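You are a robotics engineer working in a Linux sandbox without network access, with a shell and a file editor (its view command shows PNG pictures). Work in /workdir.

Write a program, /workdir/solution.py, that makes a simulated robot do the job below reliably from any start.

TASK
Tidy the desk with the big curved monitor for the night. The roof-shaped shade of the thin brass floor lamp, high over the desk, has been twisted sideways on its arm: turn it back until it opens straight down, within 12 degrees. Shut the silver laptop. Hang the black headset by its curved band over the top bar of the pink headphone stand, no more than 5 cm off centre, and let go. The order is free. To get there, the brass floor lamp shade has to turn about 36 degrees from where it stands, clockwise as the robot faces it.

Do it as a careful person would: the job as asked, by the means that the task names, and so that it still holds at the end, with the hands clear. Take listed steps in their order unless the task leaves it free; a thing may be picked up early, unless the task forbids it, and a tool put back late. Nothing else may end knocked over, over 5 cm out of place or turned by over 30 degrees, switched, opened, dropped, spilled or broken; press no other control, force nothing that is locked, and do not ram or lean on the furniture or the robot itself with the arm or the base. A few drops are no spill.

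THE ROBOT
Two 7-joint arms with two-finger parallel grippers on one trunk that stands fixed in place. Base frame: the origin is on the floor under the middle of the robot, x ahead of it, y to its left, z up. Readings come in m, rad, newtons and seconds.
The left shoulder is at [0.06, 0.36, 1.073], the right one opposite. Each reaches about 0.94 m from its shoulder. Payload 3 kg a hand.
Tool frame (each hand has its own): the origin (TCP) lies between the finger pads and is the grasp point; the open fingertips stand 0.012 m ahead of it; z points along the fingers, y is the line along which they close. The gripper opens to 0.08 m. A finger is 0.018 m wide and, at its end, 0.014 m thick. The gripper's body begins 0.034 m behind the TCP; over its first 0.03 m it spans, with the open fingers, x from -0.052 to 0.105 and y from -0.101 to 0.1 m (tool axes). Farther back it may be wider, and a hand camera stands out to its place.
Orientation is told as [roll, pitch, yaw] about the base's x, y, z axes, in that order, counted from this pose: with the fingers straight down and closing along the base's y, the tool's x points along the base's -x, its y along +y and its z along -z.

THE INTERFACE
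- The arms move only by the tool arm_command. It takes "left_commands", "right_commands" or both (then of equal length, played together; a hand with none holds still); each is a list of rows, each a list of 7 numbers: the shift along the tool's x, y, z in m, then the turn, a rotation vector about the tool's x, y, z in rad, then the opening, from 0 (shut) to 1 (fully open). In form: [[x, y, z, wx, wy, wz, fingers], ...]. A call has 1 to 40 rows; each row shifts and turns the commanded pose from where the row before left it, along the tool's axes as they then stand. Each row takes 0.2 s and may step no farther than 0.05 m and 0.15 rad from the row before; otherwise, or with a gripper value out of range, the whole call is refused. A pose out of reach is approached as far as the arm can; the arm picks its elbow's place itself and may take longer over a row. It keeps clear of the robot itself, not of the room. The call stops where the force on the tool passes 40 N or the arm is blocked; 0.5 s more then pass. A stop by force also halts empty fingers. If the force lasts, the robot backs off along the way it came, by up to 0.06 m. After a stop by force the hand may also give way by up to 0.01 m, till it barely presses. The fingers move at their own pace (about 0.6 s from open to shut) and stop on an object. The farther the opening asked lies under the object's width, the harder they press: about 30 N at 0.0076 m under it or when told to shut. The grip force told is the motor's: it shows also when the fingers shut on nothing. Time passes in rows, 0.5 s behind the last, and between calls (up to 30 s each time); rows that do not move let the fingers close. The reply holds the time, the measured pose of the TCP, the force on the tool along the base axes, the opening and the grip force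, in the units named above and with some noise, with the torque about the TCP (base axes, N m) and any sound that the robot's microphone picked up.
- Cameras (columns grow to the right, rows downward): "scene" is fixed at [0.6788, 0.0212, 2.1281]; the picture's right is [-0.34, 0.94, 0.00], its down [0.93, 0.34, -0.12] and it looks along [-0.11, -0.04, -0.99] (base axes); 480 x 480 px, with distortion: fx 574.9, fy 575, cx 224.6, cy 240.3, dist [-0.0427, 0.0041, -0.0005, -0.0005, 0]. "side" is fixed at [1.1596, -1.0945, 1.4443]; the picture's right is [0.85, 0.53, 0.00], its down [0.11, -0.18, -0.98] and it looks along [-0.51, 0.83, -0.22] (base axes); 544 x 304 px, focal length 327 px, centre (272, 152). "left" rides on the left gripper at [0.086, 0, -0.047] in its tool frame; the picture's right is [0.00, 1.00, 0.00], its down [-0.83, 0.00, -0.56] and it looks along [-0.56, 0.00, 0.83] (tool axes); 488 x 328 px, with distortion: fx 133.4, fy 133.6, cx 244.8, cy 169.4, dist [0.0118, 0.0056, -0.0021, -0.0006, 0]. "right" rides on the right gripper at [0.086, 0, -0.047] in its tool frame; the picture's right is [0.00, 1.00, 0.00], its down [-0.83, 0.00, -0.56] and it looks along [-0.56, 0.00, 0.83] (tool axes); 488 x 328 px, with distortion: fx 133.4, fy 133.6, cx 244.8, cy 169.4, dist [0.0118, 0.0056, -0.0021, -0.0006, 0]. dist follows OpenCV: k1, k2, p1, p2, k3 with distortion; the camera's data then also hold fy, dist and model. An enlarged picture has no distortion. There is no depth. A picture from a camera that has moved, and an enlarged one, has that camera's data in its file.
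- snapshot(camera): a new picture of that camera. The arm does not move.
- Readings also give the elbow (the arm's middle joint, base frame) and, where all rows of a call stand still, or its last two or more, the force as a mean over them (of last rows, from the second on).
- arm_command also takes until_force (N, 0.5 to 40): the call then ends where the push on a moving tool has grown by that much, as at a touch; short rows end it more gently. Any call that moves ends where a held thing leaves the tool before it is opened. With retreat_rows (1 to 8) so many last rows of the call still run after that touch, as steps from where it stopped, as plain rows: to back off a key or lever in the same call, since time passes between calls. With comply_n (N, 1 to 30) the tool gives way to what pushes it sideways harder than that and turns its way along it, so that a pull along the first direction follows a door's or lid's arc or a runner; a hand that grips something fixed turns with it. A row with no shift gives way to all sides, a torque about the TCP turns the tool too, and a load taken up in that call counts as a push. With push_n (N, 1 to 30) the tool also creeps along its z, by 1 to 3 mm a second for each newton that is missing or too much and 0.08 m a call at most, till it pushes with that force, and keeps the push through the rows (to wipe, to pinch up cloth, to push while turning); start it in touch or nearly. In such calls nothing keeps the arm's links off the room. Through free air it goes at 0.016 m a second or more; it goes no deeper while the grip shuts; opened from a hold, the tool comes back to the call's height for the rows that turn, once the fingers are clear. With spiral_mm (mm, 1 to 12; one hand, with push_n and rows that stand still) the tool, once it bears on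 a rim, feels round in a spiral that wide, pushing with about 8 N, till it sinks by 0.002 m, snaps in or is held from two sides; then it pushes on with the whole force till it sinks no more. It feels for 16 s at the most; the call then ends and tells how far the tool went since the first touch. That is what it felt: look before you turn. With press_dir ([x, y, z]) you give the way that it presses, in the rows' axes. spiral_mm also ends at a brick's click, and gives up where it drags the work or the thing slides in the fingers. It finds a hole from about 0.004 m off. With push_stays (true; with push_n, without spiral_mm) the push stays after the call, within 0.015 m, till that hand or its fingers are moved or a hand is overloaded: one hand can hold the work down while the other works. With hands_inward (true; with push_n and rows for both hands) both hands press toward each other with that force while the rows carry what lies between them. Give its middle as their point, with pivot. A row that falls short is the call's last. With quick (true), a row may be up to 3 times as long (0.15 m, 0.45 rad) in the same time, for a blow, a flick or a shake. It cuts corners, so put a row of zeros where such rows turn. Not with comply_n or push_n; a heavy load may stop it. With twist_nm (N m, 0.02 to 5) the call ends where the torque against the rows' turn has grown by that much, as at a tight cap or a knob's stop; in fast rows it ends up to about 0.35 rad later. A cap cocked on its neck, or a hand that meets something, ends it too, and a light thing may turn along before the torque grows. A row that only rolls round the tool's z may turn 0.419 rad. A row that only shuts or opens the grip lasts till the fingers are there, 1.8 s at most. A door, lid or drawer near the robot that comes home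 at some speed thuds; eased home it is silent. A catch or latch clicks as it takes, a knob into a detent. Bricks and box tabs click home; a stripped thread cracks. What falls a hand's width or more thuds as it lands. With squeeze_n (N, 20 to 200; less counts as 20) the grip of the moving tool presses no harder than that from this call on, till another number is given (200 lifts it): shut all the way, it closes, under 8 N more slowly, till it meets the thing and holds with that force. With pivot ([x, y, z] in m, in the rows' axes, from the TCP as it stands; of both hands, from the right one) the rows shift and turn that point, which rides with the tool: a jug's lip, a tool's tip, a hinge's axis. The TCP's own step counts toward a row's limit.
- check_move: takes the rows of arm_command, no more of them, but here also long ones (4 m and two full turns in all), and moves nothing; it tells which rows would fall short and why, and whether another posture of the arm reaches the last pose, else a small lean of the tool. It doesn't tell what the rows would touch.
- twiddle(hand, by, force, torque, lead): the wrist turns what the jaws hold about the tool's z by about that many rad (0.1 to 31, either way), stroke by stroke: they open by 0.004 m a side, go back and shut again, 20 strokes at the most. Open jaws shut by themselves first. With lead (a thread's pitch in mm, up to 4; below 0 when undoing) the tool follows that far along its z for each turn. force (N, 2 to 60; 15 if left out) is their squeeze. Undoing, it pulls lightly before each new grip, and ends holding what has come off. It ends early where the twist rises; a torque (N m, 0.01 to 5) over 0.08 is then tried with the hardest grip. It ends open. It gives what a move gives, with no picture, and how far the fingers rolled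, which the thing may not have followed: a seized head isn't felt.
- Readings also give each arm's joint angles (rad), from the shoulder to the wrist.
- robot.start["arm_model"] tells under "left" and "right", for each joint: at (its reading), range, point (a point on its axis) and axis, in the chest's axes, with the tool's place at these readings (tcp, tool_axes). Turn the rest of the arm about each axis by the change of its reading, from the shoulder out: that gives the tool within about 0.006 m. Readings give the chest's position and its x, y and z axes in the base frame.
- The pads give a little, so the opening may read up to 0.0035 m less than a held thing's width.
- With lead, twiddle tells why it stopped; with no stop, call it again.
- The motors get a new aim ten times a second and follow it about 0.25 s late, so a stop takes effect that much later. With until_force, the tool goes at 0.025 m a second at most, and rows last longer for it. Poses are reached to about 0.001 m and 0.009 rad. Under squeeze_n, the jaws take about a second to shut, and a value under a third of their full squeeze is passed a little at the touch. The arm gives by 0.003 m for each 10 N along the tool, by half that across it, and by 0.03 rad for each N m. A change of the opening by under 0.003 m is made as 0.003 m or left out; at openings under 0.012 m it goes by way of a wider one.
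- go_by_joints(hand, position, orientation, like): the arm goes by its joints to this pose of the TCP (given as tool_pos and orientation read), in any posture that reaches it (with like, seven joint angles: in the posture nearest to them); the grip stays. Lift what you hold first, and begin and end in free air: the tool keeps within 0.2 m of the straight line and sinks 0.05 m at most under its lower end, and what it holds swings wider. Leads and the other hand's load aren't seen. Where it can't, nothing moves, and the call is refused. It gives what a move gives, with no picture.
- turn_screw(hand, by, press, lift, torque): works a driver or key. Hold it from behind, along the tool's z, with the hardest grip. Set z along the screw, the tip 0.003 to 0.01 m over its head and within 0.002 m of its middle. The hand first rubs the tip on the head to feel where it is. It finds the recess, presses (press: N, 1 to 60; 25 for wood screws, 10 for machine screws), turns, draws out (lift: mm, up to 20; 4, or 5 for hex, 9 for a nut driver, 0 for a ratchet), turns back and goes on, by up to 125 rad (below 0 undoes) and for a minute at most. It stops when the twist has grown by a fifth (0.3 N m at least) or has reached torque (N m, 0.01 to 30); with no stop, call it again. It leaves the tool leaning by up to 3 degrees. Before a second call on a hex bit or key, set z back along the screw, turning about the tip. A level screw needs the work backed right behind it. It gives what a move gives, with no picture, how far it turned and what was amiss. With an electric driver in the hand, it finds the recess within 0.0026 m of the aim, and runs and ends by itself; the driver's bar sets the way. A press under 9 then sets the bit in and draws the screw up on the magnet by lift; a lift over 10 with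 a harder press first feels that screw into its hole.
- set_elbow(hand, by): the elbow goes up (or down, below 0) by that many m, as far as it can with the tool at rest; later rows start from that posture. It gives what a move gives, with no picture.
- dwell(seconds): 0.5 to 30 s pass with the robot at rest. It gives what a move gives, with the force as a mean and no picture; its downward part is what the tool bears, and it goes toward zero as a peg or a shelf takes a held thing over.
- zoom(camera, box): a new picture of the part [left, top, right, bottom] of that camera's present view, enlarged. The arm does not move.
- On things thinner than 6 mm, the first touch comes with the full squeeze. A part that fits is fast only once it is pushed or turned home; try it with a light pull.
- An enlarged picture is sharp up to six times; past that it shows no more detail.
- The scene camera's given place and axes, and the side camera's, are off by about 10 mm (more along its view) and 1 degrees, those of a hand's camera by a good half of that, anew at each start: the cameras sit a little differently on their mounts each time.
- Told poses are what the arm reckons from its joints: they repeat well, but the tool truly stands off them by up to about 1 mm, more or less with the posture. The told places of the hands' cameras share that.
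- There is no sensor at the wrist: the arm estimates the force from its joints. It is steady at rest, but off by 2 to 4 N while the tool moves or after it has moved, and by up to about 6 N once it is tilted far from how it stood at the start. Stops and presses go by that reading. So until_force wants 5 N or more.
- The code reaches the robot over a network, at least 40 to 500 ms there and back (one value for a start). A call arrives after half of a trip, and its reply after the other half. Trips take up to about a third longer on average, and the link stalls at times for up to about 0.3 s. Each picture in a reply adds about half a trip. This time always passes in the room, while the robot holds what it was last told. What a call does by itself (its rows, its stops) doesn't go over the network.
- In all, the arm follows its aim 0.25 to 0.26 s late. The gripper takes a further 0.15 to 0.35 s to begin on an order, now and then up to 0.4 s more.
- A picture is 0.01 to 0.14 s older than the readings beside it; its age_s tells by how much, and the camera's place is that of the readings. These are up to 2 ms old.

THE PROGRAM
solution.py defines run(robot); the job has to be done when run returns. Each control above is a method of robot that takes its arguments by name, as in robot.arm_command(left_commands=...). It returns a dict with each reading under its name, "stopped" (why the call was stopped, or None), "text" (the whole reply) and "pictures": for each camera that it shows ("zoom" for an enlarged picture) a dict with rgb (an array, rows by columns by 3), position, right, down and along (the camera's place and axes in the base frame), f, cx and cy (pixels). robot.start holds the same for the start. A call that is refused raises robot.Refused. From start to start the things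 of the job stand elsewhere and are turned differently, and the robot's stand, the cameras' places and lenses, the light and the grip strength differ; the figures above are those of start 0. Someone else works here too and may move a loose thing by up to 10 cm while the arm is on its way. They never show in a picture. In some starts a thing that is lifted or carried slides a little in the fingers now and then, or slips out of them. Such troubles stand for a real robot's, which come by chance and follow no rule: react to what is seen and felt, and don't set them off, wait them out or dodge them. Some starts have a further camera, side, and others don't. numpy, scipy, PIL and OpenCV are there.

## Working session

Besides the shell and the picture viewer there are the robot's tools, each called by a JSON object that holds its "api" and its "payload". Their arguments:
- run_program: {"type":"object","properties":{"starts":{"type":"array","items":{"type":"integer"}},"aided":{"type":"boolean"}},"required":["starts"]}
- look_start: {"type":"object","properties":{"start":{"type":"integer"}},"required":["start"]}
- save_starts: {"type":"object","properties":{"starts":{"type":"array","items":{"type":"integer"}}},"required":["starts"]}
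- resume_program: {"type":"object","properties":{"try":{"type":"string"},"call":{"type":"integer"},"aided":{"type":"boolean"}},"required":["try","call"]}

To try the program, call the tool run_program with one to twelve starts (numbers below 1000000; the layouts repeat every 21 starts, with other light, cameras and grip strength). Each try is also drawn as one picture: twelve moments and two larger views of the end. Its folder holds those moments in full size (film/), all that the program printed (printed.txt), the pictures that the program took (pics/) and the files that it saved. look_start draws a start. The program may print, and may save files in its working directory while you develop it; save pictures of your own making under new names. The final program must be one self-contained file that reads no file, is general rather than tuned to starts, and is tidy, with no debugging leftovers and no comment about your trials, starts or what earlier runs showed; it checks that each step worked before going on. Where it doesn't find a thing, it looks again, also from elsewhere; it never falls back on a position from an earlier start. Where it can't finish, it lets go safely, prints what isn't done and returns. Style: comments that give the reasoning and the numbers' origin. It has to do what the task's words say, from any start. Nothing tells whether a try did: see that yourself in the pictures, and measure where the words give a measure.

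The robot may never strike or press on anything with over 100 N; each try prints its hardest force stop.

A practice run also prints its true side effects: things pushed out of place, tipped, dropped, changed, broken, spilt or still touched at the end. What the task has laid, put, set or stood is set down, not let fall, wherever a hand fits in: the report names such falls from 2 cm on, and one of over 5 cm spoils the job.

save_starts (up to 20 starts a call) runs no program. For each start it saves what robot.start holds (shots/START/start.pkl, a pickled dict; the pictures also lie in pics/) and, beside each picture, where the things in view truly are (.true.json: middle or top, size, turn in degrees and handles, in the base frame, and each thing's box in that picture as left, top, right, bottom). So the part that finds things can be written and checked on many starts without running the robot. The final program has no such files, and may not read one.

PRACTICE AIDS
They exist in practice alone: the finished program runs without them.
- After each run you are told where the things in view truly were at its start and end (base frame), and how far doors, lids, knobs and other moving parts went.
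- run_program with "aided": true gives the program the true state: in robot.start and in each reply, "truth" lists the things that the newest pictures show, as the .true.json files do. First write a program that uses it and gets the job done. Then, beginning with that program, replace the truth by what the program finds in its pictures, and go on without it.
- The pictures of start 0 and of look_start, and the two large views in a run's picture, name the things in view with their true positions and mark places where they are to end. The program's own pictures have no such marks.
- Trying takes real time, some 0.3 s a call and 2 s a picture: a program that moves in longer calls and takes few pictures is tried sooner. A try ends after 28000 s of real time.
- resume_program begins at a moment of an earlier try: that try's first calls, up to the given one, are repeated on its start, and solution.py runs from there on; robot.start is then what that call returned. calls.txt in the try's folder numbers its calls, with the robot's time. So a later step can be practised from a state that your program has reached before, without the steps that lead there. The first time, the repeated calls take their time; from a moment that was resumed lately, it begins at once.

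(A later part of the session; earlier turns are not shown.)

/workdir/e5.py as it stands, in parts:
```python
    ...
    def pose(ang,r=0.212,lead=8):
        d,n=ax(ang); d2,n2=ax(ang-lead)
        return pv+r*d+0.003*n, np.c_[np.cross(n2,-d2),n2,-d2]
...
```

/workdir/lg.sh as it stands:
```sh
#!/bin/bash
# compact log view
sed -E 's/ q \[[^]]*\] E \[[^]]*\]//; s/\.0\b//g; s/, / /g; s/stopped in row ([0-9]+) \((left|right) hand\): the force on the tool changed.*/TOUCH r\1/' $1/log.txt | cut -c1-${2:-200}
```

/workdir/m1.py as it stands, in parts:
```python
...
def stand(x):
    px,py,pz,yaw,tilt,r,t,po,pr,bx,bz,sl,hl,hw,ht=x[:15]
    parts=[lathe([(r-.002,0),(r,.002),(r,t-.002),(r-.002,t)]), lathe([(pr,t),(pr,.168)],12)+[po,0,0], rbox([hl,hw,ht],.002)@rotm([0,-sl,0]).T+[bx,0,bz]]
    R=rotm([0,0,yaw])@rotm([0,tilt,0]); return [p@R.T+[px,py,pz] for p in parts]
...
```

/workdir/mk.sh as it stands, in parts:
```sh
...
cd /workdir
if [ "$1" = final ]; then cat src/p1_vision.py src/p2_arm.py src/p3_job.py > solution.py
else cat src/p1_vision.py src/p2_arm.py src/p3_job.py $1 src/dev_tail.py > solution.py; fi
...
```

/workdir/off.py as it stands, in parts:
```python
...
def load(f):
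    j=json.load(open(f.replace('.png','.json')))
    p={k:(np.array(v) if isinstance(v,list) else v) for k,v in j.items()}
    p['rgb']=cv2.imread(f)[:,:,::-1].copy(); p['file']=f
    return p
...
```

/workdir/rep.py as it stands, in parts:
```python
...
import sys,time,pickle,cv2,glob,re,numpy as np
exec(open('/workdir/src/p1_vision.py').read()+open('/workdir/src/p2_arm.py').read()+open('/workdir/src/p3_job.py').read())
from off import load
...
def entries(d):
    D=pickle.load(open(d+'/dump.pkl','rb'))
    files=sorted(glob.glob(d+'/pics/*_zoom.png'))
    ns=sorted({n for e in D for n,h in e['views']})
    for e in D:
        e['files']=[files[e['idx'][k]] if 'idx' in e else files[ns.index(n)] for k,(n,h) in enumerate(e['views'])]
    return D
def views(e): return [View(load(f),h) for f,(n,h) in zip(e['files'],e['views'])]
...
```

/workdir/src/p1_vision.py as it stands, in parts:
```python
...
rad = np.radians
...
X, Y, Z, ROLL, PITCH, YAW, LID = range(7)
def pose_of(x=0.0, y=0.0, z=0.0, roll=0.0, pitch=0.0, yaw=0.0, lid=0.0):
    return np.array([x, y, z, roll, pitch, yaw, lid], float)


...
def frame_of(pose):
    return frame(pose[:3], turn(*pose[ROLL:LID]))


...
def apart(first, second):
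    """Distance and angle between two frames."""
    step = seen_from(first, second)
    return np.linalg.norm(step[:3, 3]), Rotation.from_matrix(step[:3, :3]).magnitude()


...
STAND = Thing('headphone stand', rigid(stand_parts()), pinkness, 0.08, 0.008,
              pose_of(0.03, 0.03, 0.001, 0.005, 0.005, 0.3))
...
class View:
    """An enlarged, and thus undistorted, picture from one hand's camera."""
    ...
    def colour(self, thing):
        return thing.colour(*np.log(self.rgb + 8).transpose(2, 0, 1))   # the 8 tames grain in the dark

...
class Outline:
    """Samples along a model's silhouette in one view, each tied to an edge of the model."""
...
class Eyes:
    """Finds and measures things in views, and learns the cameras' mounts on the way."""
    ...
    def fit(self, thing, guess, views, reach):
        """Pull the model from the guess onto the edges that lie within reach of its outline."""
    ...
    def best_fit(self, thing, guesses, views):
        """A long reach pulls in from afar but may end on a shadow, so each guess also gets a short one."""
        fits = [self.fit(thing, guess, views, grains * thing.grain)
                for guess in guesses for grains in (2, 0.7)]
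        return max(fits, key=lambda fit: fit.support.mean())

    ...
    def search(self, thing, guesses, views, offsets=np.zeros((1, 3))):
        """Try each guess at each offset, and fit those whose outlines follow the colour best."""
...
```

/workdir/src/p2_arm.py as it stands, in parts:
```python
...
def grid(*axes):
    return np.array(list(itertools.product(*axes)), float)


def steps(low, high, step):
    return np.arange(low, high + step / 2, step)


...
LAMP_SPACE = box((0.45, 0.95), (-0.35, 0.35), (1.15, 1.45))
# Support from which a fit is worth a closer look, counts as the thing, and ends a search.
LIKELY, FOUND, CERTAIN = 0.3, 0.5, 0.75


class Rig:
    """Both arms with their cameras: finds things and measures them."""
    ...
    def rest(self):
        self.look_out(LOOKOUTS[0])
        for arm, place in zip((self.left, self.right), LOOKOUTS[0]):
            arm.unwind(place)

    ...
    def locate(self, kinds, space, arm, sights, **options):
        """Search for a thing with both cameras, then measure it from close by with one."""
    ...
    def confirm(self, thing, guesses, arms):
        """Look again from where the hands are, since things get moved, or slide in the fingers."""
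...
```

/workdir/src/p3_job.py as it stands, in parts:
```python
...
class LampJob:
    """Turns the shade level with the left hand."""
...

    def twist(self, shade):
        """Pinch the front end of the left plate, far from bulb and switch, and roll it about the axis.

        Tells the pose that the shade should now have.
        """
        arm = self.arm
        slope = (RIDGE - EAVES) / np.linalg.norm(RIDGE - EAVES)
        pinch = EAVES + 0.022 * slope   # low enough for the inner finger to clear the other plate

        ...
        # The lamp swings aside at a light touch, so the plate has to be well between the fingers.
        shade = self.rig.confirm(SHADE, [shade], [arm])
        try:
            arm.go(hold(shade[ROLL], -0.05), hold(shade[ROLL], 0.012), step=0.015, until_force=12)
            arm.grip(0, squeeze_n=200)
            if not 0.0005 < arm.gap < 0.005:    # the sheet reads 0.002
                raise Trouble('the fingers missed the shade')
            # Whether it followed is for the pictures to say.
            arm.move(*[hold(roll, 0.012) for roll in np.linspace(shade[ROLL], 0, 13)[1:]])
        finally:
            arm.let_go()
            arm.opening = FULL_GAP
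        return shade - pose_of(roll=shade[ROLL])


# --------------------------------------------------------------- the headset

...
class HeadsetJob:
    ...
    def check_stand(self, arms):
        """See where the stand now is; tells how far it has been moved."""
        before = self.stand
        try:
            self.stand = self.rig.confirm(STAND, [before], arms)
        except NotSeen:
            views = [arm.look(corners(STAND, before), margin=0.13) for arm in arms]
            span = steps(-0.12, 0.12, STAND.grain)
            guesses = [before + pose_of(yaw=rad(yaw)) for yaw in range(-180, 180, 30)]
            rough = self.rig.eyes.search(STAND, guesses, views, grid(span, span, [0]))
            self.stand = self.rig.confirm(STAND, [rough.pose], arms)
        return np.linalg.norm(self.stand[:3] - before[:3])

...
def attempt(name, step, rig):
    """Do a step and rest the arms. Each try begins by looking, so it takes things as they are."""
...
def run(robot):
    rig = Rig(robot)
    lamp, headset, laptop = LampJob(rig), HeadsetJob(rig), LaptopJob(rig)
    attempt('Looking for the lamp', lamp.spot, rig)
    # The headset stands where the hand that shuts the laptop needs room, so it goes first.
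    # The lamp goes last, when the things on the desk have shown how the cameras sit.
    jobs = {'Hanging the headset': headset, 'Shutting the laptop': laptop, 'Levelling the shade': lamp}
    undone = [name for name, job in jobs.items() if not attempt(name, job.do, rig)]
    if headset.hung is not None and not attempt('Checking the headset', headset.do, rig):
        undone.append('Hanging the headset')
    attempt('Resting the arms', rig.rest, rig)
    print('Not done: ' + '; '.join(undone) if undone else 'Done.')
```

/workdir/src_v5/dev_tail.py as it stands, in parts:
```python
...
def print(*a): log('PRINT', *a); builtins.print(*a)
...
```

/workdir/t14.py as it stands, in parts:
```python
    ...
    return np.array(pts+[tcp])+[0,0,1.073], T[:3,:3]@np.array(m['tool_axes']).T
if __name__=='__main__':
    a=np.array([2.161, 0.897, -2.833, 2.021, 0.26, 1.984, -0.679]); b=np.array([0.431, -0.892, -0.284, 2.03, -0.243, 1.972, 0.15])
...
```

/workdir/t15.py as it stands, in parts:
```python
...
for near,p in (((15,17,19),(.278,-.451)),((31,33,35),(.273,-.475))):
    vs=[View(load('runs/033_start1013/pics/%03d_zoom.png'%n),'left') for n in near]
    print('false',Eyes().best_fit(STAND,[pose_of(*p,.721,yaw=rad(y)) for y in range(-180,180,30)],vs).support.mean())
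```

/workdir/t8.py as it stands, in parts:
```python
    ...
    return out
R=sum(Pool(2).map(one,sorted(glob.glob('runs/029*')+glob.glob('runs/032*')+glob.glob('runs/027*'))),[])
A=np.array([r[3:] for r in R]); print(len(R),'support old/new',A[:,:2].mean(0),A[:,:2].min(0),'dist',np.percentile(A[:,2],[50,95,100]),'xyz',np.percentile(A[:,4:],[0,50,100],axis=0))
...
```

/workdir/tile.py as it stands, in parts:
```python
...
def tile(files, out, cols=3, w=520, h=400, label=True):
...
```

View /workdir/runs/040_start1021/film.png

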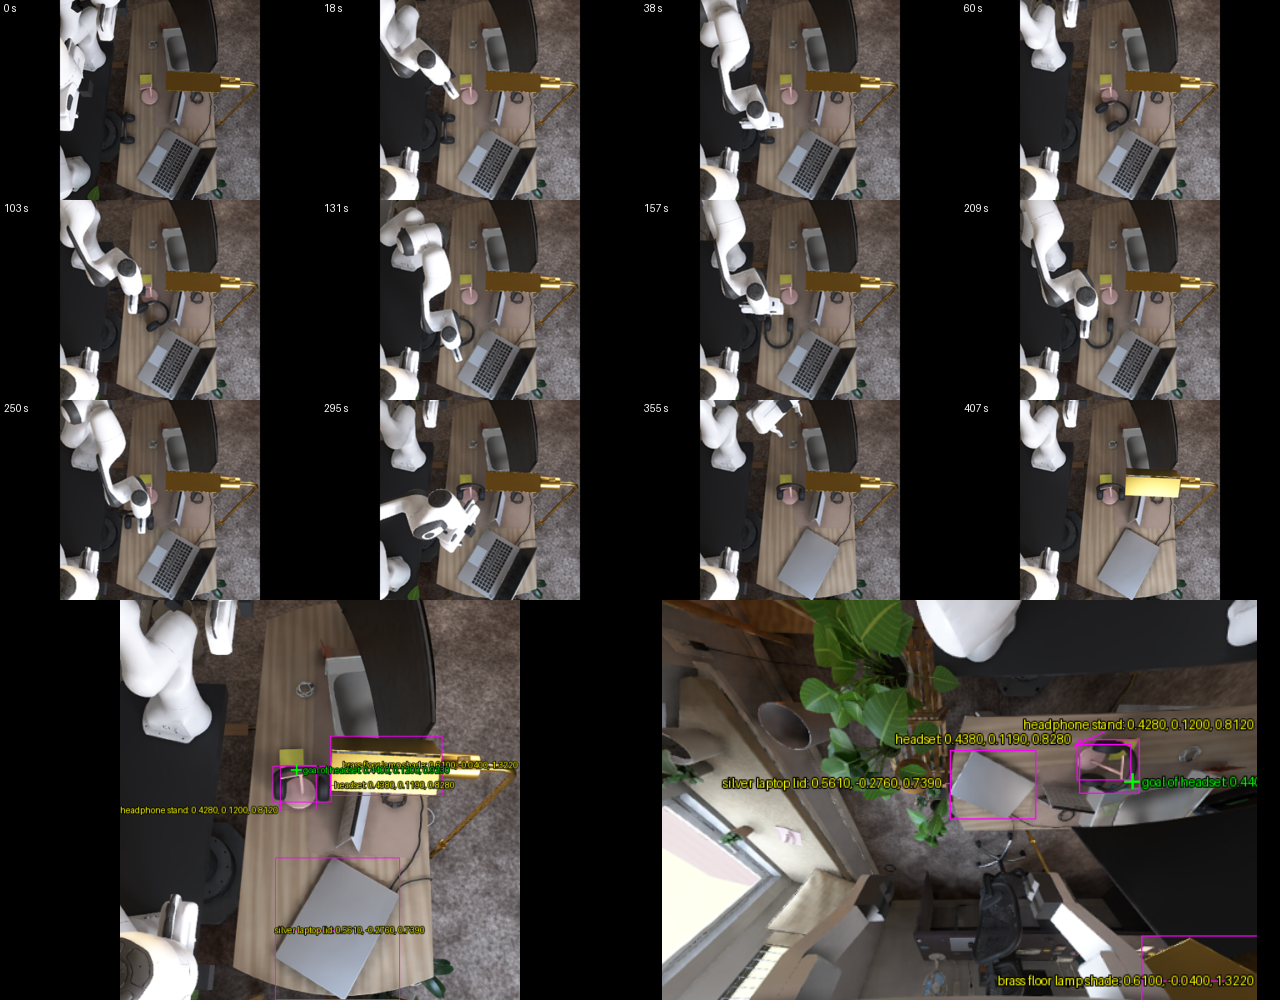

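```bash
cd /workdir && cat x_lamp.py; for s in 1020 1021; do echo == $s; ./lg.sh runs/040_start$s 150 | grep -E "FIT|SEARCH|PRINT|SHORT" | sed -E 's/ mounts.*//' | cut -c1-140 | sed -n 1,40p; done; grep -h "'until_force': 18" runs/040*/log.txt | sed -E 's/ q \[[^]]*\] E \[[^]]*\]//' | cut -c1-150 | head -4
```

```text
LaptopJob.do = HeadsetJob.do = lambda self: None
== 1020
SEARCH SHADE [5 6] [0.74 0.57] err 0.512 -0.039 1.305 -0.616 0 -0.001 0 pose [511.7 -38.9 1305.2 -35.3 0 -0 0] 2.1s
SEARCH STAND [9 10] [0.74 0.79] err 0.429 0.111 0.721 0 0.003 0.042 0 pose [428.9 110.5 721.2 0 0.2 2.4 0] 1.7s
FIT STAND [12 14 16] [0.95 0.86 0.85] err 0.43 0.119 0.72 -0 -0.001 0.006 0 moved [0.9 8.9 -0.8 -0 -0.2 177.9 0]
SEARCH HEADSET [18 19] [0.88 0.99] err 0.313 -0.146 0.761 -0.005 -0.002 1.566 0 pose [313 -145.7 761.4 -0.3 -0.1 89.7 0] 3.7s
FIT HEADSET [21 23] [0.96 0.92] err 0.313 -0.146 0.761 0 -0.001 1.566 0 moved [-0.3 -0.8 -0.6 0.3 0.1 -0 0]
    SHORT 0.0400 0.773
PRINT Hanging the headset: the left hand was stopped: stopped in row 7 (left hand): the held thing left the tool; the commanded pose is now 
SEARCH STAND [39 40] [0.62 0.6 ] err 0.427 0.122 0.721 0.002 0.002 0.023 0 pose [426.9 122.5 721 0.1 0.1 1.3 0] 1.3s
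FIT STAND [42 44 46] [0.87 0.87 0.82] err 0.43 0.12 0.721 0.001 -0.002 -0.012 0 moved [2.9 -2.9 0 -0.1 -0.2 178 0]
SEARCH HEADSET [51 52] [0.28 0.39] err 0.403 -0.031 0.762 0.097 0.001 2.781 0 pose [402.7 -31.2 761.7 5.6 0 159.4 0] 3.0s
SEARCH LOOSE_HEADSET [51 52] [0.54 0.89] err 0.425 -0.007 0.759 1.77 -0.001 2.302 0 pose [425.2 -7.3 758.8 101.4 -0.1 131.9 0] 21.5s
FIT LOOSE_HEADSET [54 56] [0.8  0.67] err 0.423 -0.01 0.759 1.758 0.006 2.303 0 moved [-2.3 -2.7 0.6 -0.7 0.4 0.1 0]
SEARCH STAND [72 73] [0.74 0.75] err 0.427 0.122 0.721 0 0.002 0.054 0 pose [427.5 121.7 721.2 0 0.1 3.1 0] 1.5s
FIT STAND [75 77 79] [0.92 0.9  0.87] err 0.43 0.12 0.721 -0 -0.002 0.006 0 moved [2.9 -2.2 -0.7 -0 -0.2 177.3 0]
SEARCH HEADSET [81 82] [0.51 0.43] err 0.377 -0.071 0.762 -0.033 -0.003 -0.003 0 pose [376.8 -71.2 761.9 -1.9 -0.2 -0.2 0] 3.3s
SEARCH LOOSE_HEADSET [81 82] [0.88 0.99] err 0.379 -0.072 0.755 1.86 -0.005 0 0 pose [378.6 -72.3 755.4 106.6 -0.3 0 0] 21.6s
FIT LOOSE_HEADSET [84 86] [0.75 0.78] err 0.377 -0.069 0.759 1.866 0.003 0.002 0 moved [-2.1 2.9 3.8 0.4 0.4 0.1 0]
FIT LOOSE_HEADSET [130 132] [0.86 0.88] err 0.438 0.121 0.775 0.006 -0.02 0.024 0 moved [-0.2 1.5 0.2 0.7 -1.6 1.3 0]
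SEARCH LAPTOP [134 135] [0.83 1.  ] err 0.661 -0.328 0.735 -0 0 -0.486 1.817 pose [660.6 -328.4 735.3 -0 0 -27.9 104.1] 6.1s
FIT LAPTOP [137 139 141] [0.96 0.97 0.94] err 0.658 -0.329 0.735 -0 -0 -0.488 1.819 moved [-2.5 -0.5 -0.4 -0 -0 -0.1 0.1]
FIT COVER [156 158] [0.92 0.86] err 0.658 -0.329 0.735 -0 0 -0.483 0.007 moved [-0.3 0.7 -0.2 -0 0 0.1 0.2]
SEARCH SHADE [165 166] [0.71 0.5 ] err 0.508 -0.039 1.308 -0.608 -0 0.006 0 pose [508 -39.3 1308.5 -34.8 -0 0.3 0] 1.8s
FIT SHADE [170 172 174] [0.61 0.85 0.56] err 0.507 -0.041 1.31 -0.631 -0 0.001 0 moved [-1.1 -1.6 1.3 -1.3 -0 -0.3 0]
FIT SHADE [183 185 187] [0.95 0.84 0.88] err 0.508 -0.041 1.31 -0.011 -0.001 -0.003 0 moved [-1.4 0.1 -0.5 -0.6 0 0.1 0]
FIT STAND [190 192] [0.53 0.73] err 0.43 0.12 0.719 0.005 -0.005 -0 0 moved [-0.5 -0.6 -0 0.4 -0.1 -0.4 0]
FIT LOOSE_HEADSET [194 196] [0.84 0.88] err 0.438 0.121 0.774 0.006 -0.019 0.021 0 moved [0.2 0 -0.6 -0 0.1 -0.2 0]
PRINT Done.
== 1021
SEARCH SHADE [5 6] [0.8  0.64] err 0.512 -0.04 1.309 -0.654 0 0.009 0 pose [512.5 -39.6 1309.1 -37.5 0 0.5 0] 2.1s
SEARCH STAND [9 10] [0.97 0.8 ] err 0.428 0.108 0.721 -0.001 0.001 0.042 0 pose [428.1 108.4 721.2 -0 0.1 2.4 0] 1.5s
FIT STAND [12 14 16] [0.99 0.96 0.93] err 0.43 0.119 0.723 -0.001 -0.003 0.013 0 moved [2.4 11.1 1.8 -0 -0.3 178.3 0]
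SEARCH HEADSET [18 19] [0.84 1.  ] err 0.321 -0.099 0.761 -0.007 -0.002 1.642 0 pose [321.4 -98.6 761.5 -0.4 -0.1 94.1 0] 3.4s
FIT HEADSET [21 23] [0.96 0.93] err 0.317 -0.102 0.763 -0.003 -0.001 1.638 0 moved [-4.8 -3.1 1.1 0.3 0.1 -0.2 0]
    SHORT 0.0497 0.950
PRINT Hanging the headset: the left hand was stopped: stopped in row 33 (left hand): the held thing left the tool; the commanded pose is now
SEARCH STAND [38 39] [0.79 0.73] err 0.429 0.121 0.721 0.001 0.001 0.105 0 pose [428.8 121.4 721.3 0.1 0 6 0] 1.7s
FIT STAND [41 43 45] [0.91 0.93 0.86] err 0.43 0.119 0.721 0.001 -0.001 0.006 0 moved [0.9 -2.1 -0.2 -0 -0.1 174.3 0]
SEARCH HEADSET [50 51] [0.47 0.2 ] err 0.796 -0.277 0.762 0.24 -0 2.451 0 pose [796.3 -277.1 761.8 13.8 -0 140.4 0] 2.9s
SEARCH LOOSE_HEADSET [50 51] [0.61 0.91] err 0.429 -0.023 0.759 1.812 0.005 2.175 0 pose [429 -23 759.1 103.8 0.3 124.6 0] 20.1s
FIT LOOSE_HEADSET [53 55] [0.77 0.56] err 0.427 -0.025 0.761 1.796 0.009 2.167 0 moved [-2.1 -2.1 1.4 -0.9 0.2 -0.4 0]
SEARCH STAND [70 71] [0.97 0.83] err 0.43 0.121 0.721 0.001 0.001 0.085 0 pose [430.4 120.8 721.3 0 0.1 4.9 0] 1.3s
FIT STAND [73 75 77] [0.99 0.95 0.94] err 0.431 0.119 0.721 -0 -0.003 0.011 0 moved [0.3 -1.3 -0.1 -0.1 -0.2 175.8 0]
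SEARCH HEADSET [79 80] [0.54 0.42] err 0.379 -0.071 0.762 -0.052 -0.002 0.011 0 pose [379.3 -70.9 761.8 -3 -0.1 0.6 0] 3.2s
SEARCH LOOSE_HEADSET [79 80] [0.89 0.99] err 0.38 -0.072 0.757 1.846 -0.009 0.011 0 pose [380.3 -72.3 757.2 105.8 -0.5 0.6 0] 21.5s
FIT LOOSE_HEADSET [82 84] [0.75 0.76] err 0.38 -0.071 0.761 1.862 -0.001 0.007 0 moved [0.1 0.8 4.1 0.9 0.5 -0.2 0]
FIT LOOSE_HEADSET [129 131] [0.8  0.87] err 0.44 0.119 0.777 0.003 -0.028 0.005 0 moved [1.3 -0.8 -1 0.1 -2.1 -0.4 0]
SEARCH LAPTOP [133 134] [0.8 1. ] err 0.66 -0.327 0.736 -0 0 -0.481 1.817 pose [659.5 -326.9 735.6 -0 0 -27.5 104.1] 5.5s
FIT LAPTOP [136 138 140] [0.94 0.62 0.96] err 0.66 -0.33 0.736 -0 -0 -0.486 1.813 moved [0.5 -3.2 -0 -0 -0 -0.3 -0.2]
    SHORT 0.0039 0.004
FIT COVER [155 157] [0.91 0.88] err 0.659 -0.332 0.735 -0 -0 -0.481 0.002 moved [-0.5 -1.1 -0.1 -0 -0 0.5 -0]
SEARCH SHADE [161 162] [0.81 0.53] err 0.51 -0.042 1.31 -0.638 -0 0.005 0 pose [510 -41.8 1309.8 -36.6 -0 0.3 0] 1.7s
FIT SHADE [166 168 170] [0.6  0.88 0.56] err 0.507 -0.042 1.311 -0.627 -0.003 -0.005 0 moved [-3.5 0.2 0.9 0.7 -0.2 -0.6 0]
FIT SHADE [179 181 183] [0.96 0.6  0.89] err 0.508 -0.04 1.311 -0.01 -0.006 -0 0 moved [-3.9 2.9 -3.8 -0.6 -0 1.5 0]
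FIT STAND [189 191] [0.63 0.76] err 0.431 0.119 0.72 0.004 -0.004 -0.009 0 moved [-0.1 -0.7 -0.4 0.4 0.1 -0.9 0]
FIT LOOSE_HEADSET [193 195] [0.81 0.88] err 0.439 0.118 0.776 0.002 -0.027 -0.004 0 moved [-1.3 -0.2 -1 -0 0.1 -0.5 0]
PRINT Done.
  #108 R 37 {'until_force': 18} t 182.0 [0.5912, -0.1335, 0.7537] [-0.0, -0.0, 61.0] F [-2.1, 0.9, 1.3] gap 0.0 stopped in row 33 (right hand): the fo
  #153 R 37 {'until_force': 18} t 362.3 [0.49, -0.2405, 0.7538] [0.0, 0.0, 62.0] F [-1.4, -1.1, 1.4] gap 0.0 stopped in row 32 (right hand): the force
  #152 R 39 {'until_force': 18} t 335.5 [0.4927, -0.2407, 0.7538] [0.0, 0.0, 62.0] F [-0.7, -1.0, 3.0] gap 0.0 stopped in row 33 (right hand): the for
  #80 R 37 {'until_force': 18} t 153.9 [0.5931, -0.1375, 0.7538] [-0.0, 0.0, 62.0] F [1.0, 0.7, -0.7] gap 0.0 stopped in row 35 (right hand): the forc
```

```bash
cd /workdir && cat > t16.py <<'EOF'
import glob,pickle,numpy as np,collections
S=collections.defaultdict(list)
for d in sorted(glob.glob('runs/02[3-9]*')+glob.glob('runs/03[0-2]*')+glob.glob('runs/04*')):
    if not glob.glob(d+'/dump.pkl') or d.startswith('runs/028_start63') or d.startswith('runs/023_start59'): continue
    for e in pickle.load(open(d+'/dump.pkl','rb')):
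        if 'T' not in e: continue
        k=e['T']
        if k=='SHADE': k+='_tilted' if abs(e['pose'][3])>0.3 else '_level'
        S[k,e['kind'],len(e['views'])].append((e['support'].mean(),d[5:],e['views'][0][0]))
for k in sorted(S):
    a=sorted(S[k]); v=np.array([x[0] for x in a])
    print(k,len(v),np.percentile(v,[0,2,10,50]).round(2),[(round(x[0],2),x[1],x[2]) for x in a[:3]] if v[0]<0.62 else '')
EOF
python3 t16.py | sed 's/np.float64//g'
```

```text
('COVER', 'fit', 2) 34 [0.83 0.83 0.84 0.87] 
('HEADSET', 'confirm', 1) 227 [0.07 0.73 0.79 0.87] [((0.07), '030_start128', 25), ((0.14), '030_start141', 25), ((0.25), '030_start129', 25)]
('HEADSET', 'fit', 2) 73 [0.8  0.83 0.88 0.93] 
('HEADSET', 'search', 2) 166 [0.29 0.31 0.34 0.48] [((0.29), '029_start109', 91), ((0.3), '025_start45', 98), ((0.3), '026_start54', 47)]
('LAPTOP', 'confirm', 1) 38 [0.18 0.2  0.67 0.88] [((0.18), '030_start141', 91), ((0.2), '030_start128', 98), ((0.22), '030_start129', 90)]
('LAPTOP', 'fit', 3) 38 [0.84 0.85 0.9  0.94] 
('LAPTOP', 'search', 2) 38 [0.85 0.86 0.89 0.91] 
('LOOSE_HEADSET', 'confirm', 1) 373 [0.37 0.71 0.75 0.82] [((0.37), '032_start188', 93), ((0.62), '029_start112', 33), ((0.65), '026_start49', 32)]
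('LOOSE_HEADSET', 'confirm', 2) 200 [0.81 0.83 0.85 0.88] 
('LOOSE_HEADSET', 'fit', 2) 223 [0.26 0.69 0.74 0.85] [((0.26), '029_start108', 50), ((0.66), '040_start1021', 53), ((0.67), '028_start60', 50)]
('LOOSE_HEADSET', 'search', 2) 93 [0.6  0.71 0.78 0.88] [((0.6), '029_start108', 47), ((0.71), '027_start59', 50), ((0.72), '040_start1020', 51)]
('SHADE_level', 'fit', 3) 38 [0.74 0.75 0.78 0.84] 
('SHADE_tilted', 'confirm', 1) 26 [0.67 0.68 0.83 0.94] 
('SHADE_tilted', 'fit', 3) 43 [0.67 0.67 0.68 0.76] 
('SHADE_tilted', 'search', 2) 113 [0.52 0.53 0.58 0.65] [((0.52), '030_start126', 108), ((0.53), '032_start168', 130), ((0.53), '026_start47', 5)]
('STAND', 'confirm', 2) 137 [0.14 0.72 0.75 0.88] [((0.14), '030_start134', 40), ((0.15), '030_start127', 39), ((0.68), '029_start109', 139)]
('STAND', 'fit', 2) 65 [0.56 0.57 0.61 0.65] [((0.56), '030_start127', 140), ((0.57), '032_start185', 157), ((0.58), '040_start1026', 114)]
('STAND', 'fit', 3) 167 [0.21 0.57 0.84 0.91] [((0.21), '040_start1013', 25), ((0.23), '040_start1013', 12), ((0.54), '025_start53', 279)]
('STAND', 'search', 2) 169 [0.42 0.55 0.64 0.74] [((0.42), '040_start1013', 9), ((0.45), '029_start113', 9), ((0.53), '040_start1013', 20)]
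```

```bash
cd /workdir && ./lg.sh runs/040_start1013 170 | grep -E "STAND" | sed -E 's/ mounts.*//'; cat > t17.py <<'EOF'
from rep import *
D=[e for e in entries('runs/040_start1013') if e['T']=='STAND' and e['kind']=='search']
ims=[]
for e in D[:3]:
    vs=views(e); eyes=Eyes()
    t=eyes.best_fit(STAND,[pose_of(.53,.22,.721)],vs); print(e['pose']*U,e['support'],'true',t.pose*U,t.support,[v.size for v in vs])
    for v in vs:
        im=v.rgb[:,:,::-1].clip(0,255).astype(np.uint8).copy()
        for p,c,m in ((e['pose'],(0,0,255),e['mounts'][0]),(t.pose,(0,255,0),t.mounts)):
            for u in Outline(STAND,p,v,m).pixels: cv2.circle(im,tuple(int(round(a)) for a in u),0,c,-1)
        ims.append(im); ims.append(cv2.cvtColor(((v.colour(STAND)+.15)*300).clip(0,255).astype(np.uint8),cv2.COLOR_GRAY2BGR))
tile(ims,'view/a.png',4,480,360)
EOF
python3 t17.py
```

```text
SEARCH STAND [9 10] [0.17 0.67] err 0.534 0.201 0.721 0.001 -0.002 0.03 0 pose [534.2 200.8 721 0 -0.1 1.7 0] 1.4s
FIT STAND [12 14 16] [0.2  0.29 0.21] err 0.539 0.205 0.721 0.011 -0.002 -0.559 0 moved [4.3 4.3 0.1 0.6 -0 146.2 0]
SEARCH STAND [20 21] [0.31 0.74] err 0.529 0.197 0.721 0.001 -0.003 0.083 0 pose [529.1 196.8 721 0.1 -0.2 4.7 0] 1.5s
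FIT STAND [25 27 29] [0.33 0.16 0.14] err 0.52 0.194 0.721 0.005 0 1.96 0 moved [-9.1 -2.5 0.2 0.2 0.2 287.6 0]
SEARCH STAND [33 34] [0.81 0.74] err 0.527 0.225 0.721 -0.001 -0.002 -0.042 0 pose [527.1 224.9 721 -0 -0.1 -2.4 0] 1.6s
FIT STAND [38 40 42] [0.95 0.93 0.94] err 0.531 0.219 0.72 -0 -0.004 0.001 0 moved [3.8 -5.9 -1.2 0 -0.1 182.5 0]
CONFIRM STAND [68 69] [0.99 0.95] err 0.531 0.22 0.72 -0.002 -0.002 0.001 0 pose [530.8 220 719.9 -0.1 -0.1 0.1 0] 0.1s
CONFIRM STAND [73 74] [0.85 0.74] err 0.531 0.22 0.72 -0.005 -0.002 -0.012 0 pose [530.5 219.9 719.5 -0.3 -0.1 -0.7 0] 0.1s
FIT STAND [142 144] [0.54 0.7 ] err 0.531 0.218 0.719 0.003 -0.003 0.003 0 moved [0.1 -1.8 -0.2 0.5 -0.1 0.8 0]
[534.2034 200.8101 721.0337   0.0457  -0.105    1.7445   0.    ] [0.1667 0.6719] true [530.9393 227.7393 721.1725  -0.0863  -0.0091   4.894    0.    ] [0.8667 0.6032] [array([488, 327]), array([488, 327])]
[529.1141 196.8104 720.9624   0.0765  -0.1893   4.7439   0.    ] [0.3143 0.7424] true [526.5567 222.3059 721.1067  -0.1425  -0.222   -2.7016   0.    ] [0.7692 0.6   ] [array([488, 327]), array([488, 327])]
[527.0975 224.9189 721.0047  -0.0452  -0.1277  -2.4102   0.    ] [0.8103 0.7368] true [526.7021 224.2708 721.02    -0.0527  -0.142   -2.7986   0.    ] [0.8596 0.6923] [array([488, 327]), array([488, 327])]
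```

View /workdir/view/a.png

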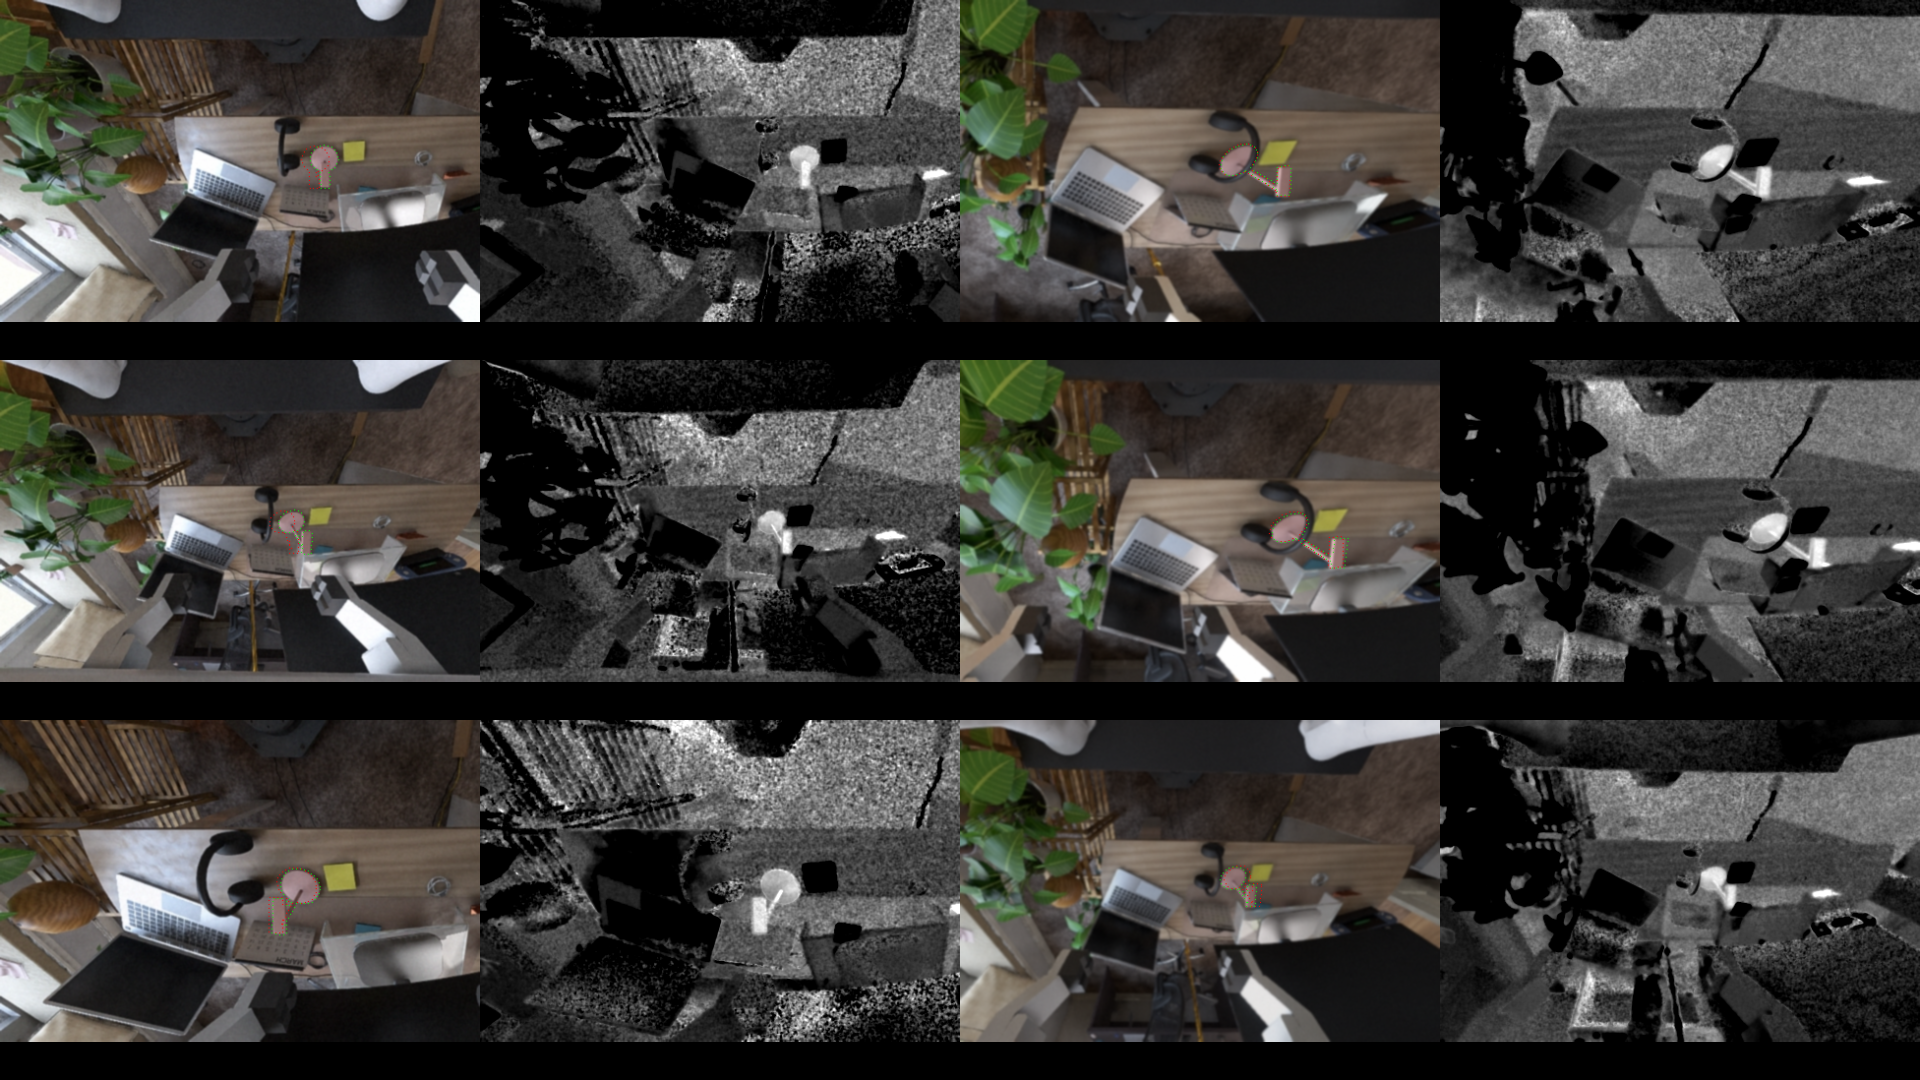

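```bash
cd /workdir && cat > t18.py <<'EOF'
from rep import *
from multiprocessing import Pool
G=globals()
def variants(eyes,T,guesses,vs):
    a=eyes.best_fit(T,guesses,vs)
    b=max([a]+[eyes.fit(T,g,vs,4*T.grain) for g in guesses],key=lambda f:f.support.mean())
    span=steps(-0.04,0.04,0.008)
    c=max([a,eyes.search(T,guesses,vs,grid(span,span,[0]))],key=lambda f:f.support.mean())
    return a,b,c
def one(d):
    out=[]; rng=np.random.default_rng(int(re.sub(r'\D','',d))); seen=set()
    for e in entries(d):
        if e['kind']!='fit' or e['support'].mean()<0.6 or (e['T'],len(e['views'])) in seen: continue
        seen.add((e['T'],len(e['views'])))
        eyes=Eyes(); eyes.mounts,eyes.doubt=e['mounts']; T=G[e['T']]; vs=views(e)
        a=rng.uniform(0,6.28); g=e['pose']+pose_of(0.028*np.cos(a),0.028*np.sin(a))
        out.append((e['T'],[np.linalg.norm(f.pose[:3]-e['pose'][:3])<0.004 and f.support.mean()>.5 for f in variants(eyes,T,[g],vs)],[np.linalg.norm(f.pose[:3]-e['pose'][:3])>=0.004 and f.support.mean()>.5 for f in variants(eyes,T,[g],vs)[:1]]))
    return out
if __name__=='__main__':
    ds=[d for d in sorted(glob.glob('runs/032*')+glob.glob('runs/040*')) if glob.glob(d+'/dump.pkl')]
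    R=sum(Pool(2).map(one,ds,1),[])
    for k in sorted({r[0] for r in R}):
        A=np.array([r[1]+r[2] for r in R if r[0]==k]); print(k,len(A),A.sum(0))
    for d in ('runs/040_start1013','runs/029_start108'):
      for e in entries(d):
        if e['kind']=='fit' and e['support'].mean()<0.5:
            eyes=Eyes(); eyes.mounts,eyes.doubt=e['mounts']
            gs=[e['guess']+pose_of(yaw=rad(y)) for y in (range(0,360,30) if e['T']=='STAND' else [0])]
            print(d,e['T'],[(f.support.round(2),(f.pose*U).round()[[0,1,5]]) for f in variants(eyes,G[e['T']],gs,views(e))])
    for near,p in (((15,17,19),(.278,-.451)),((31,33,35),(.273,-.475))):
        vs=[View(load('runs/033_start1013/pics/%03d_zoom.png'%n),'left') for n in near]
        print('false',[f.support.mean().round(2) for f in variants(Eyes(),STAND,[pose_of(*p,.721,yaw=rad(y)) for y in range(-180,180,30)],vs)])
    for e in [e for e in entries('runs/040_start1013') if e['T']=='STAND' and e['kind']=='search'][:2]:
        f=Eyes().fit(STAND,e['pose'],views(e),0.032); print('far',f.support,(f.pose*U).round())
EOF
time python3 t18.py | sed 's/np.float64//g; s/array//g'
```

```text
COVER 22 [22 22 22  0]
HEADSET 22 [ 2 22 22  0]
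LAPTOP 22 [22 22 22  0]
LOOSE_HEADSET 22 [ 2 22 22  0]
SHADE 22 [22 22 22  0]
STAND 42 [10 41 42  0]
runs/040_start1013 STAND [(([0.2 , 0.29, 0.21]), ([539., 205., -32.])), (([0.96, 0.91, 0.9 ]), ([531., 219.,   1.])), (([0.96, 0.92, 0.91]), ([531., 219.,   1.]))]
runs/040_start1013 STAND [(([0.33, 0.16, 0.14]), ([520., 194., 112.])), (([0.88, 0.91, 0.91]), ([532., 219.,   1.])), (([0.88, 0.91, 0.9 ]), ([532., 219.,   1.]))]
runs/029_start108 LOOSE_HEADSET [(([0.27, 0.24]), ([417.,  20., 112.])), (([0.81, 0.68]), ([418.,  -6., 113.])), (([0.81, 0.68]), ([418.,  -6., 113.]))]
false [(0.19), (0.19), (0.26)]
false [(0.13), (0.13), (0.14)]
far [0.8438 0.5238] [533. 223. 721.  -0.  -0.  -3.   0.]
far [0.2571 0.7273] [529. 196. 721.   0.  -0.   5.   0.]
real	1m25.281s
user	2m32.462s
sys	0m0.977s
```

```bash
cd /workdir && python3 - <<'EOF'
def sub(f,a,b):
    s=open(f).read(); assert s.count(a)==1,(f,a,s.count(a)); open(f,'w').write(s.replace(a,b))
sub('src/p1_vision.py','''        """A long reach pulls in from afar but may end on a shadow, so each guess also gets a short one."""
        fits = [self.fit(thing, guess, views, grains * thing.grain)
                for guess in guesses for grains in (2, 0.7)]
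''','''        """The best fit from any of the guesses.

        At the desk's distance the two cameras' told places may disagree by 0.03 m, hence
        the long reach. That one may end on a shadow, so each guess also gets shorter ones.
        """
        fits = [self.fit(thing, guess, views, reach) for guess in guesses for reach in (0.032, 0.016, 0.006)]
''')
EOF
cat > t19.py <<'EOF'
from rep import *
from multiprocessing import Pool
G=globals()
def one(d):
    out=[]
    for e in entries(d):
        if e['kind']=='search': continue
        eyes=Eyes(); eyes.mounts,eyes.doubt=e['mounts']; T=G[e['T']]; vs=views(e)
        if e['kind']=='fit':
            g=e['guess'].copy()
            if e['T']=='STAND' and len(vs)==3: g[YAW]=e['pose'][YAW]+0.1
            f=eyes.best_fit(T,[g],vs)
        else: f=eyes.search(T,e['guesses'],vs)
        dist,ang=apart(frame_of(f.pose),frame_of(e['pose']))
        out.append((d[5:],e['T'],e['kind'],e['views'][0][0],e['support'].mean(),f.support.mean(),dist*1000,ang*57.3))
    return out
if __name__=='__main__':
    ds=[d for d in sorted(glob.glob('runs/030*')+glob.glob('runs/032*')+glob.glob('runs/040*')) if glob.glob(d+'/dump.pkl')]
    R=sum(Pool(2).map(one,ds,1),[])
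    print(len(R))
    for k in sorted({r[1:3] for r in R}):
        A=np.array([r[4:] for r in R if r[1:3]==k and r[4]>0.5]); print(k,len(A),'dsupport',np.percentile(A[:,1]-A[:,0],[0,50,100]).round(2),'mm',np.percentile(A[:,2],[50,95,100]).round(1),'deg',np.percentile(A[:,3],[50,95,100]).round(1))
    for r in R:
        if r[6]>3 or r[4]<0.5: print(r[:4],np.round(r[4:],2))
EOF
time python3 t19.py
```

```text
715
('COVER', 'fit') 28 dsupport [0. 0. 0.] mm [0. 0. 0.] deg [0. 0. 0.]
('HEADSET', 'confirm') 82 dsupport [-0.05  0.    0.  ] mm [0.  0.  0.3] deg [0.  0.  5.1]
('HEADSET', 'fit') 32 dsupport [-0.  0.  0.] mm [0. 0. 0.] deg [0. 0. 0.]
('LAPTOP', 'confirm') 28 dsupport [0.   0.   0.01] mm [0. 0. 0.] deg [0. 0. 0.]
('LAPTOP', 'fit') 32 dsupport [0. 0. 0.] mm [0. 0. 0.] deg [0. 0. 0.]
('LOOSE_HEADSET', 'confirm') 206 dsupport [-0.01  0.    0.03] mm [0.  1.  2.8] deg [0.  0.4 1.7]
('LOOSE_HEADSET', 'fit') 74 dsupport [-0.01  0.    0.  ] mm [0.  0.  0.1] deg [0.  0.  0.3]
('SHADE', 'confirm') 22 dsupport [-0.02  0.    0.02] mm [0.  2.  6.1] deg [0.  0.7 1.8]
('SHADE', 'fit') 61 dsupport [-0.    0.    0.01] mm [0.  0.1 0.3] deg [0.  0.  0.1]
('STAND', 'confirm') 60 dsupport [-0.01  0.    0.02] mm [0.  0.5 0.6] deg [0.  0.4 0.4]
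('STAND', 'fit') 78 dsupport [-0.06  0.    0.03] mm [0.  0.4 1.5] deg [ 0.   0.7 11.9]
('030_start126', 'LAPTOP', 'confirm', 76) [0.33 0.34 6.44 0.13]
('030_start127', 'STAND', 'confirm', 39) [ 0.15  0.89 91.02  0.5 ]
('030_start128', 'HEADSET', 'confirm', 25) [ 0.07  0.1  18.82 17.7 ]
('030_start128', 'LAPTOP', 'confirm', 98) [0.2 0.2 0.  0. ]
('030_start129', 'HEADSET', 'confirm', 25) [0.25 0.35 2.89 1.34]
('030_start129', 'LAPTOP', 'confirm', 90) [0.22 0.21 3.23 1.34]
('030_start134', 'STAND', 'confirm', 40) [ 0.14  0.18 12.17 26.88]
('030_start141', 'HEADSET', 'confirm', 25) [ 0.14  0.37 21.18  3.27]
('030_start141', 'LAPTOP', 'confirm', 91) [0.18 0.2  0.32 0.41]
('032_start188', 'LOOSE_HEADSET', 'confirm', 93) [0.37 0.78 0.17 6.75]
('040_start1013', 'STAND', 'fit', 12) [ 0.23  0.92 15.96 32.71]
('040_start1013', 'STAND', 'fit', 25) [ 0.21  0.57 27.89  7.28]
('040_start1021', 'SHADE', 'confirm', 172) [0.67 0.65 6.07 1.82]
real	2m14.593s
user	4m21.476s
sys	0m1.049s
```

```bash
cd /workdir && python3 - <<'EOF'
def sub(f,a,b):
    s=open(f).read(); assert s.count(a)==1,(f,a,s.count(a)); open(f,'w').write(s.replace(a,b))
sub('src/p2_arm.py','''# Support from which a fit is worth a closer look, counts as the thing, and ends a search.
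LIKELY, FOUND, CERTAIN = 0.3, 0.5, 0.75
''','''# Support from which a fit is worth a closer look, counts as the thing, and ends a search. From
# close by, a half hidden thing still shows half its outline; clutter matches about a third.
LIKELY, FOUND, CERTAIN = 0.3, 0.45, 0.75
''')
sub('src/p3_job.py','''            self.stand = self.rig.confirm(STAND, [before], arms)
        except NotSeen:
            views''','''            self.stand = self.rig.confirm(STAND, [before], arms)
            in_place = np.linalg.norm(self.stand[:3] - before[:3]) < 0.005
        except NotSeen:
            in_place = False
        if not in_place:    # whoever moved it may have turned it too
            views''')
EOF
cat > x_lamp2.py <<'EOF'

import inspect, textwrap
def run(robot):
    rig = Rig(robot)
    lamp = LampJob(rig)
    attempt('Looking for the lamp', lamp.spot, rig)
    twist = LampJob.twist
    src = textwrap.dedent(TW).replace('np.linspace(shade[ROLL], 0, 13)', 'np.linspace(shade[ROLL], rad(36), 25)')
    ns = dict(globals()); exec(src, ns)
    ns['twist'](lamp, rig.locate(lamp.KINDS, LAMP_SPACE, lamp.arm, lamp.SIGHTS))
    rig.rest()
    rig = Rig(robot); rig.left.reply = rig.right.reply = robot.dwell(seconds=0.5)
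    lamp = LampJob(rig)
    attempt('Looking for the lamp', lamp.spot, rig)
    print(attempt('lamp', lamp.do, rig))
EOF
python3 - <<'EOF'
s=open('/workdir/src/p3_job.py').read()
t=s[s.index('    def twist(self, shade):'):s.index('# --------------------------------------------------------------- the headset')]
open('/workdir/x_lamp2.py','a').write('\nTW = '+repr(t)+'\n')
EOF
./mk.sh x_lamp2.py
```

```text
built
```

{"api": "run_program", "payload": {"starts": [0,10,12], "aided": true}}

```text
start 0: the program ran to its end; ended at 155 s after 83 calls; force stops 0; side effects: none; picture: runs/041_start0/film.png
truly, at the start (base frame, m): brass floor lamp shade middle [0.711, 0.067, 1.32], turned to -36.0 degrees (shut -40.0, open 40.0); silver laptop lid middle [0.785, -0.242, 0.844], turned to 104.1 degrees (shut 0.0, open 130.0); headset middle [0.417, 0.048, 0.813], turned -9.0 degrees; headphone stand middle [0.528, 0.22, 0.812], turned -90.0 degrees
truly, at the end (base frame, m): brass floor lamp shade middle [0.71, 0.061, 1.322], turned to 0.3 degrees (shut -40.0, open 40.0); silver laptop lid middle [0.785, -0.242, 0.844], turned to 104.1 degrees (shut 0.0, open 130.0); headset middle [0.417, 0.048, 0.813], turned -9.0 degrees; headphone stand middle [0.528, 0.22, 0.812], turned -90.0 degrees
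truly, parts that move: brass floor lamp shade turns from -40 (shut) to 40 (open) degrees: -36 at the start, -36.2 to 36.1 on the way, 0.3 at the end; silver laptop lid turns from 0 (shut) to 130 (open) degrees: 104.1 at the start, 104.1 to 104.1 on the way, 104.1 at the end; brass floor lamp switch turns from -12 (shut) to 12 (open) degrees: -12 at the start, -12 to -12 on the way, -12 at the end
True

start 10: the program ran to its end; ended at 118 s after 74 calls; force stops 0; side effects: none; picture: runs/041_start10/film.png
truly, at the start (base frame, m): brass floor lamp shade middle [0.611, -0.033, 1.32], turned to -36.0 degrees (shut -40.0, open 40.0); silver laptop lid middle [0.686, -0.342, 0.844], turned to 104.1 degrees (shut 0.0, open 130.0); headset middle [0.312, -0.056, 0.813], turned -5.0 degrees; headphone stand middle [0.428, 0.12, 0.812], turned -90.0 degrees; brass floor lamp switch middle [0.741, -0.04, 1.337], turned to -12.0 degrees (shut -12.0, open 12.0)
truly, at the end (base frame, m): brass floor lamp shade middle [0.609, -0.033, 1.322], turned to -0.6 degrees (shut -40.0, open 40.0); silver laptop lid middle [0.686, -0.342, 0.844], turned to 104.1 degrees (shut 0.0, open 130.0); headset middle [0.312, -0.056, 0.813], turned -5.0 degrees; headphone stand middle [0.428, 0.12, 0.812], turned -90.0 degrees
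truly, parts that move: brass floor lamp shade turns from -40 (shut) to 40 (open) degrees: -36 at the start, -36 to 36.7 on the way, -0.6 at the end; silver laptop lid turns from 0 (shut) to 130 (open) degrees: 104.1 at the start, 104.1 to 104.1 on the way, 104.1 at the end; brass floor lamp switch turns from -12 (shut) to 12 (open) degrees: -12 at the start, -12 to -12 on the way, -12 at the end
True

start 12: the program ran to its end; ended at 163 s after 77 calls; force stops 0; side effects: none; picture: runs/041_start12/film.png
truly, at the start (base frame, m): brass floor lamp shade middle [0.611, -0.033, 1.32], turned to -36.0 degrees (shut -40.0, open 40.0); silver laptop lid middle [0.686, -0.342, 0.844], turned to 104.1 degrees (shut 0.0, open 130.0); headset middle [0.313, -0.146, 0.813], turned -1.0 degrees; headphone stand middle [0.428, 0.12, 0.812], turned -90.0 degrees
truly, at the end (base frame, m): brass floor lamp shade middle [0.609, -0.036, 1.322], turned to -0.7 degrees (shut -40.0, open 40.0); silver laptop lid middle [0.686, -0.342, 0.844], turned to 104.1 degrees (shut 0.0, open 130.0); headset middle [0.313, -0.146, 0.813], turned -1.0 degrees; headphone stand middle [0.428, 0.12, 0.812], turned -90.0 degrees
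truly, parts that move: brass floor lamp shade turns from -40 (shut) to 40 (open) degrees: -36 at the start, -36 to 36.9 on the way, -0.7 at the end; silver laptop lid turns from 0 (shut) to 130 (open) degrees: 104.1 at the start, 104.1 to 104.1 on the way, 104.1 at the end; brass floor lamp switch turns from -12 (shut) to 12 (open) degrees: -12 at the start, -12 to -12 on the way, -12 at the end
True
```

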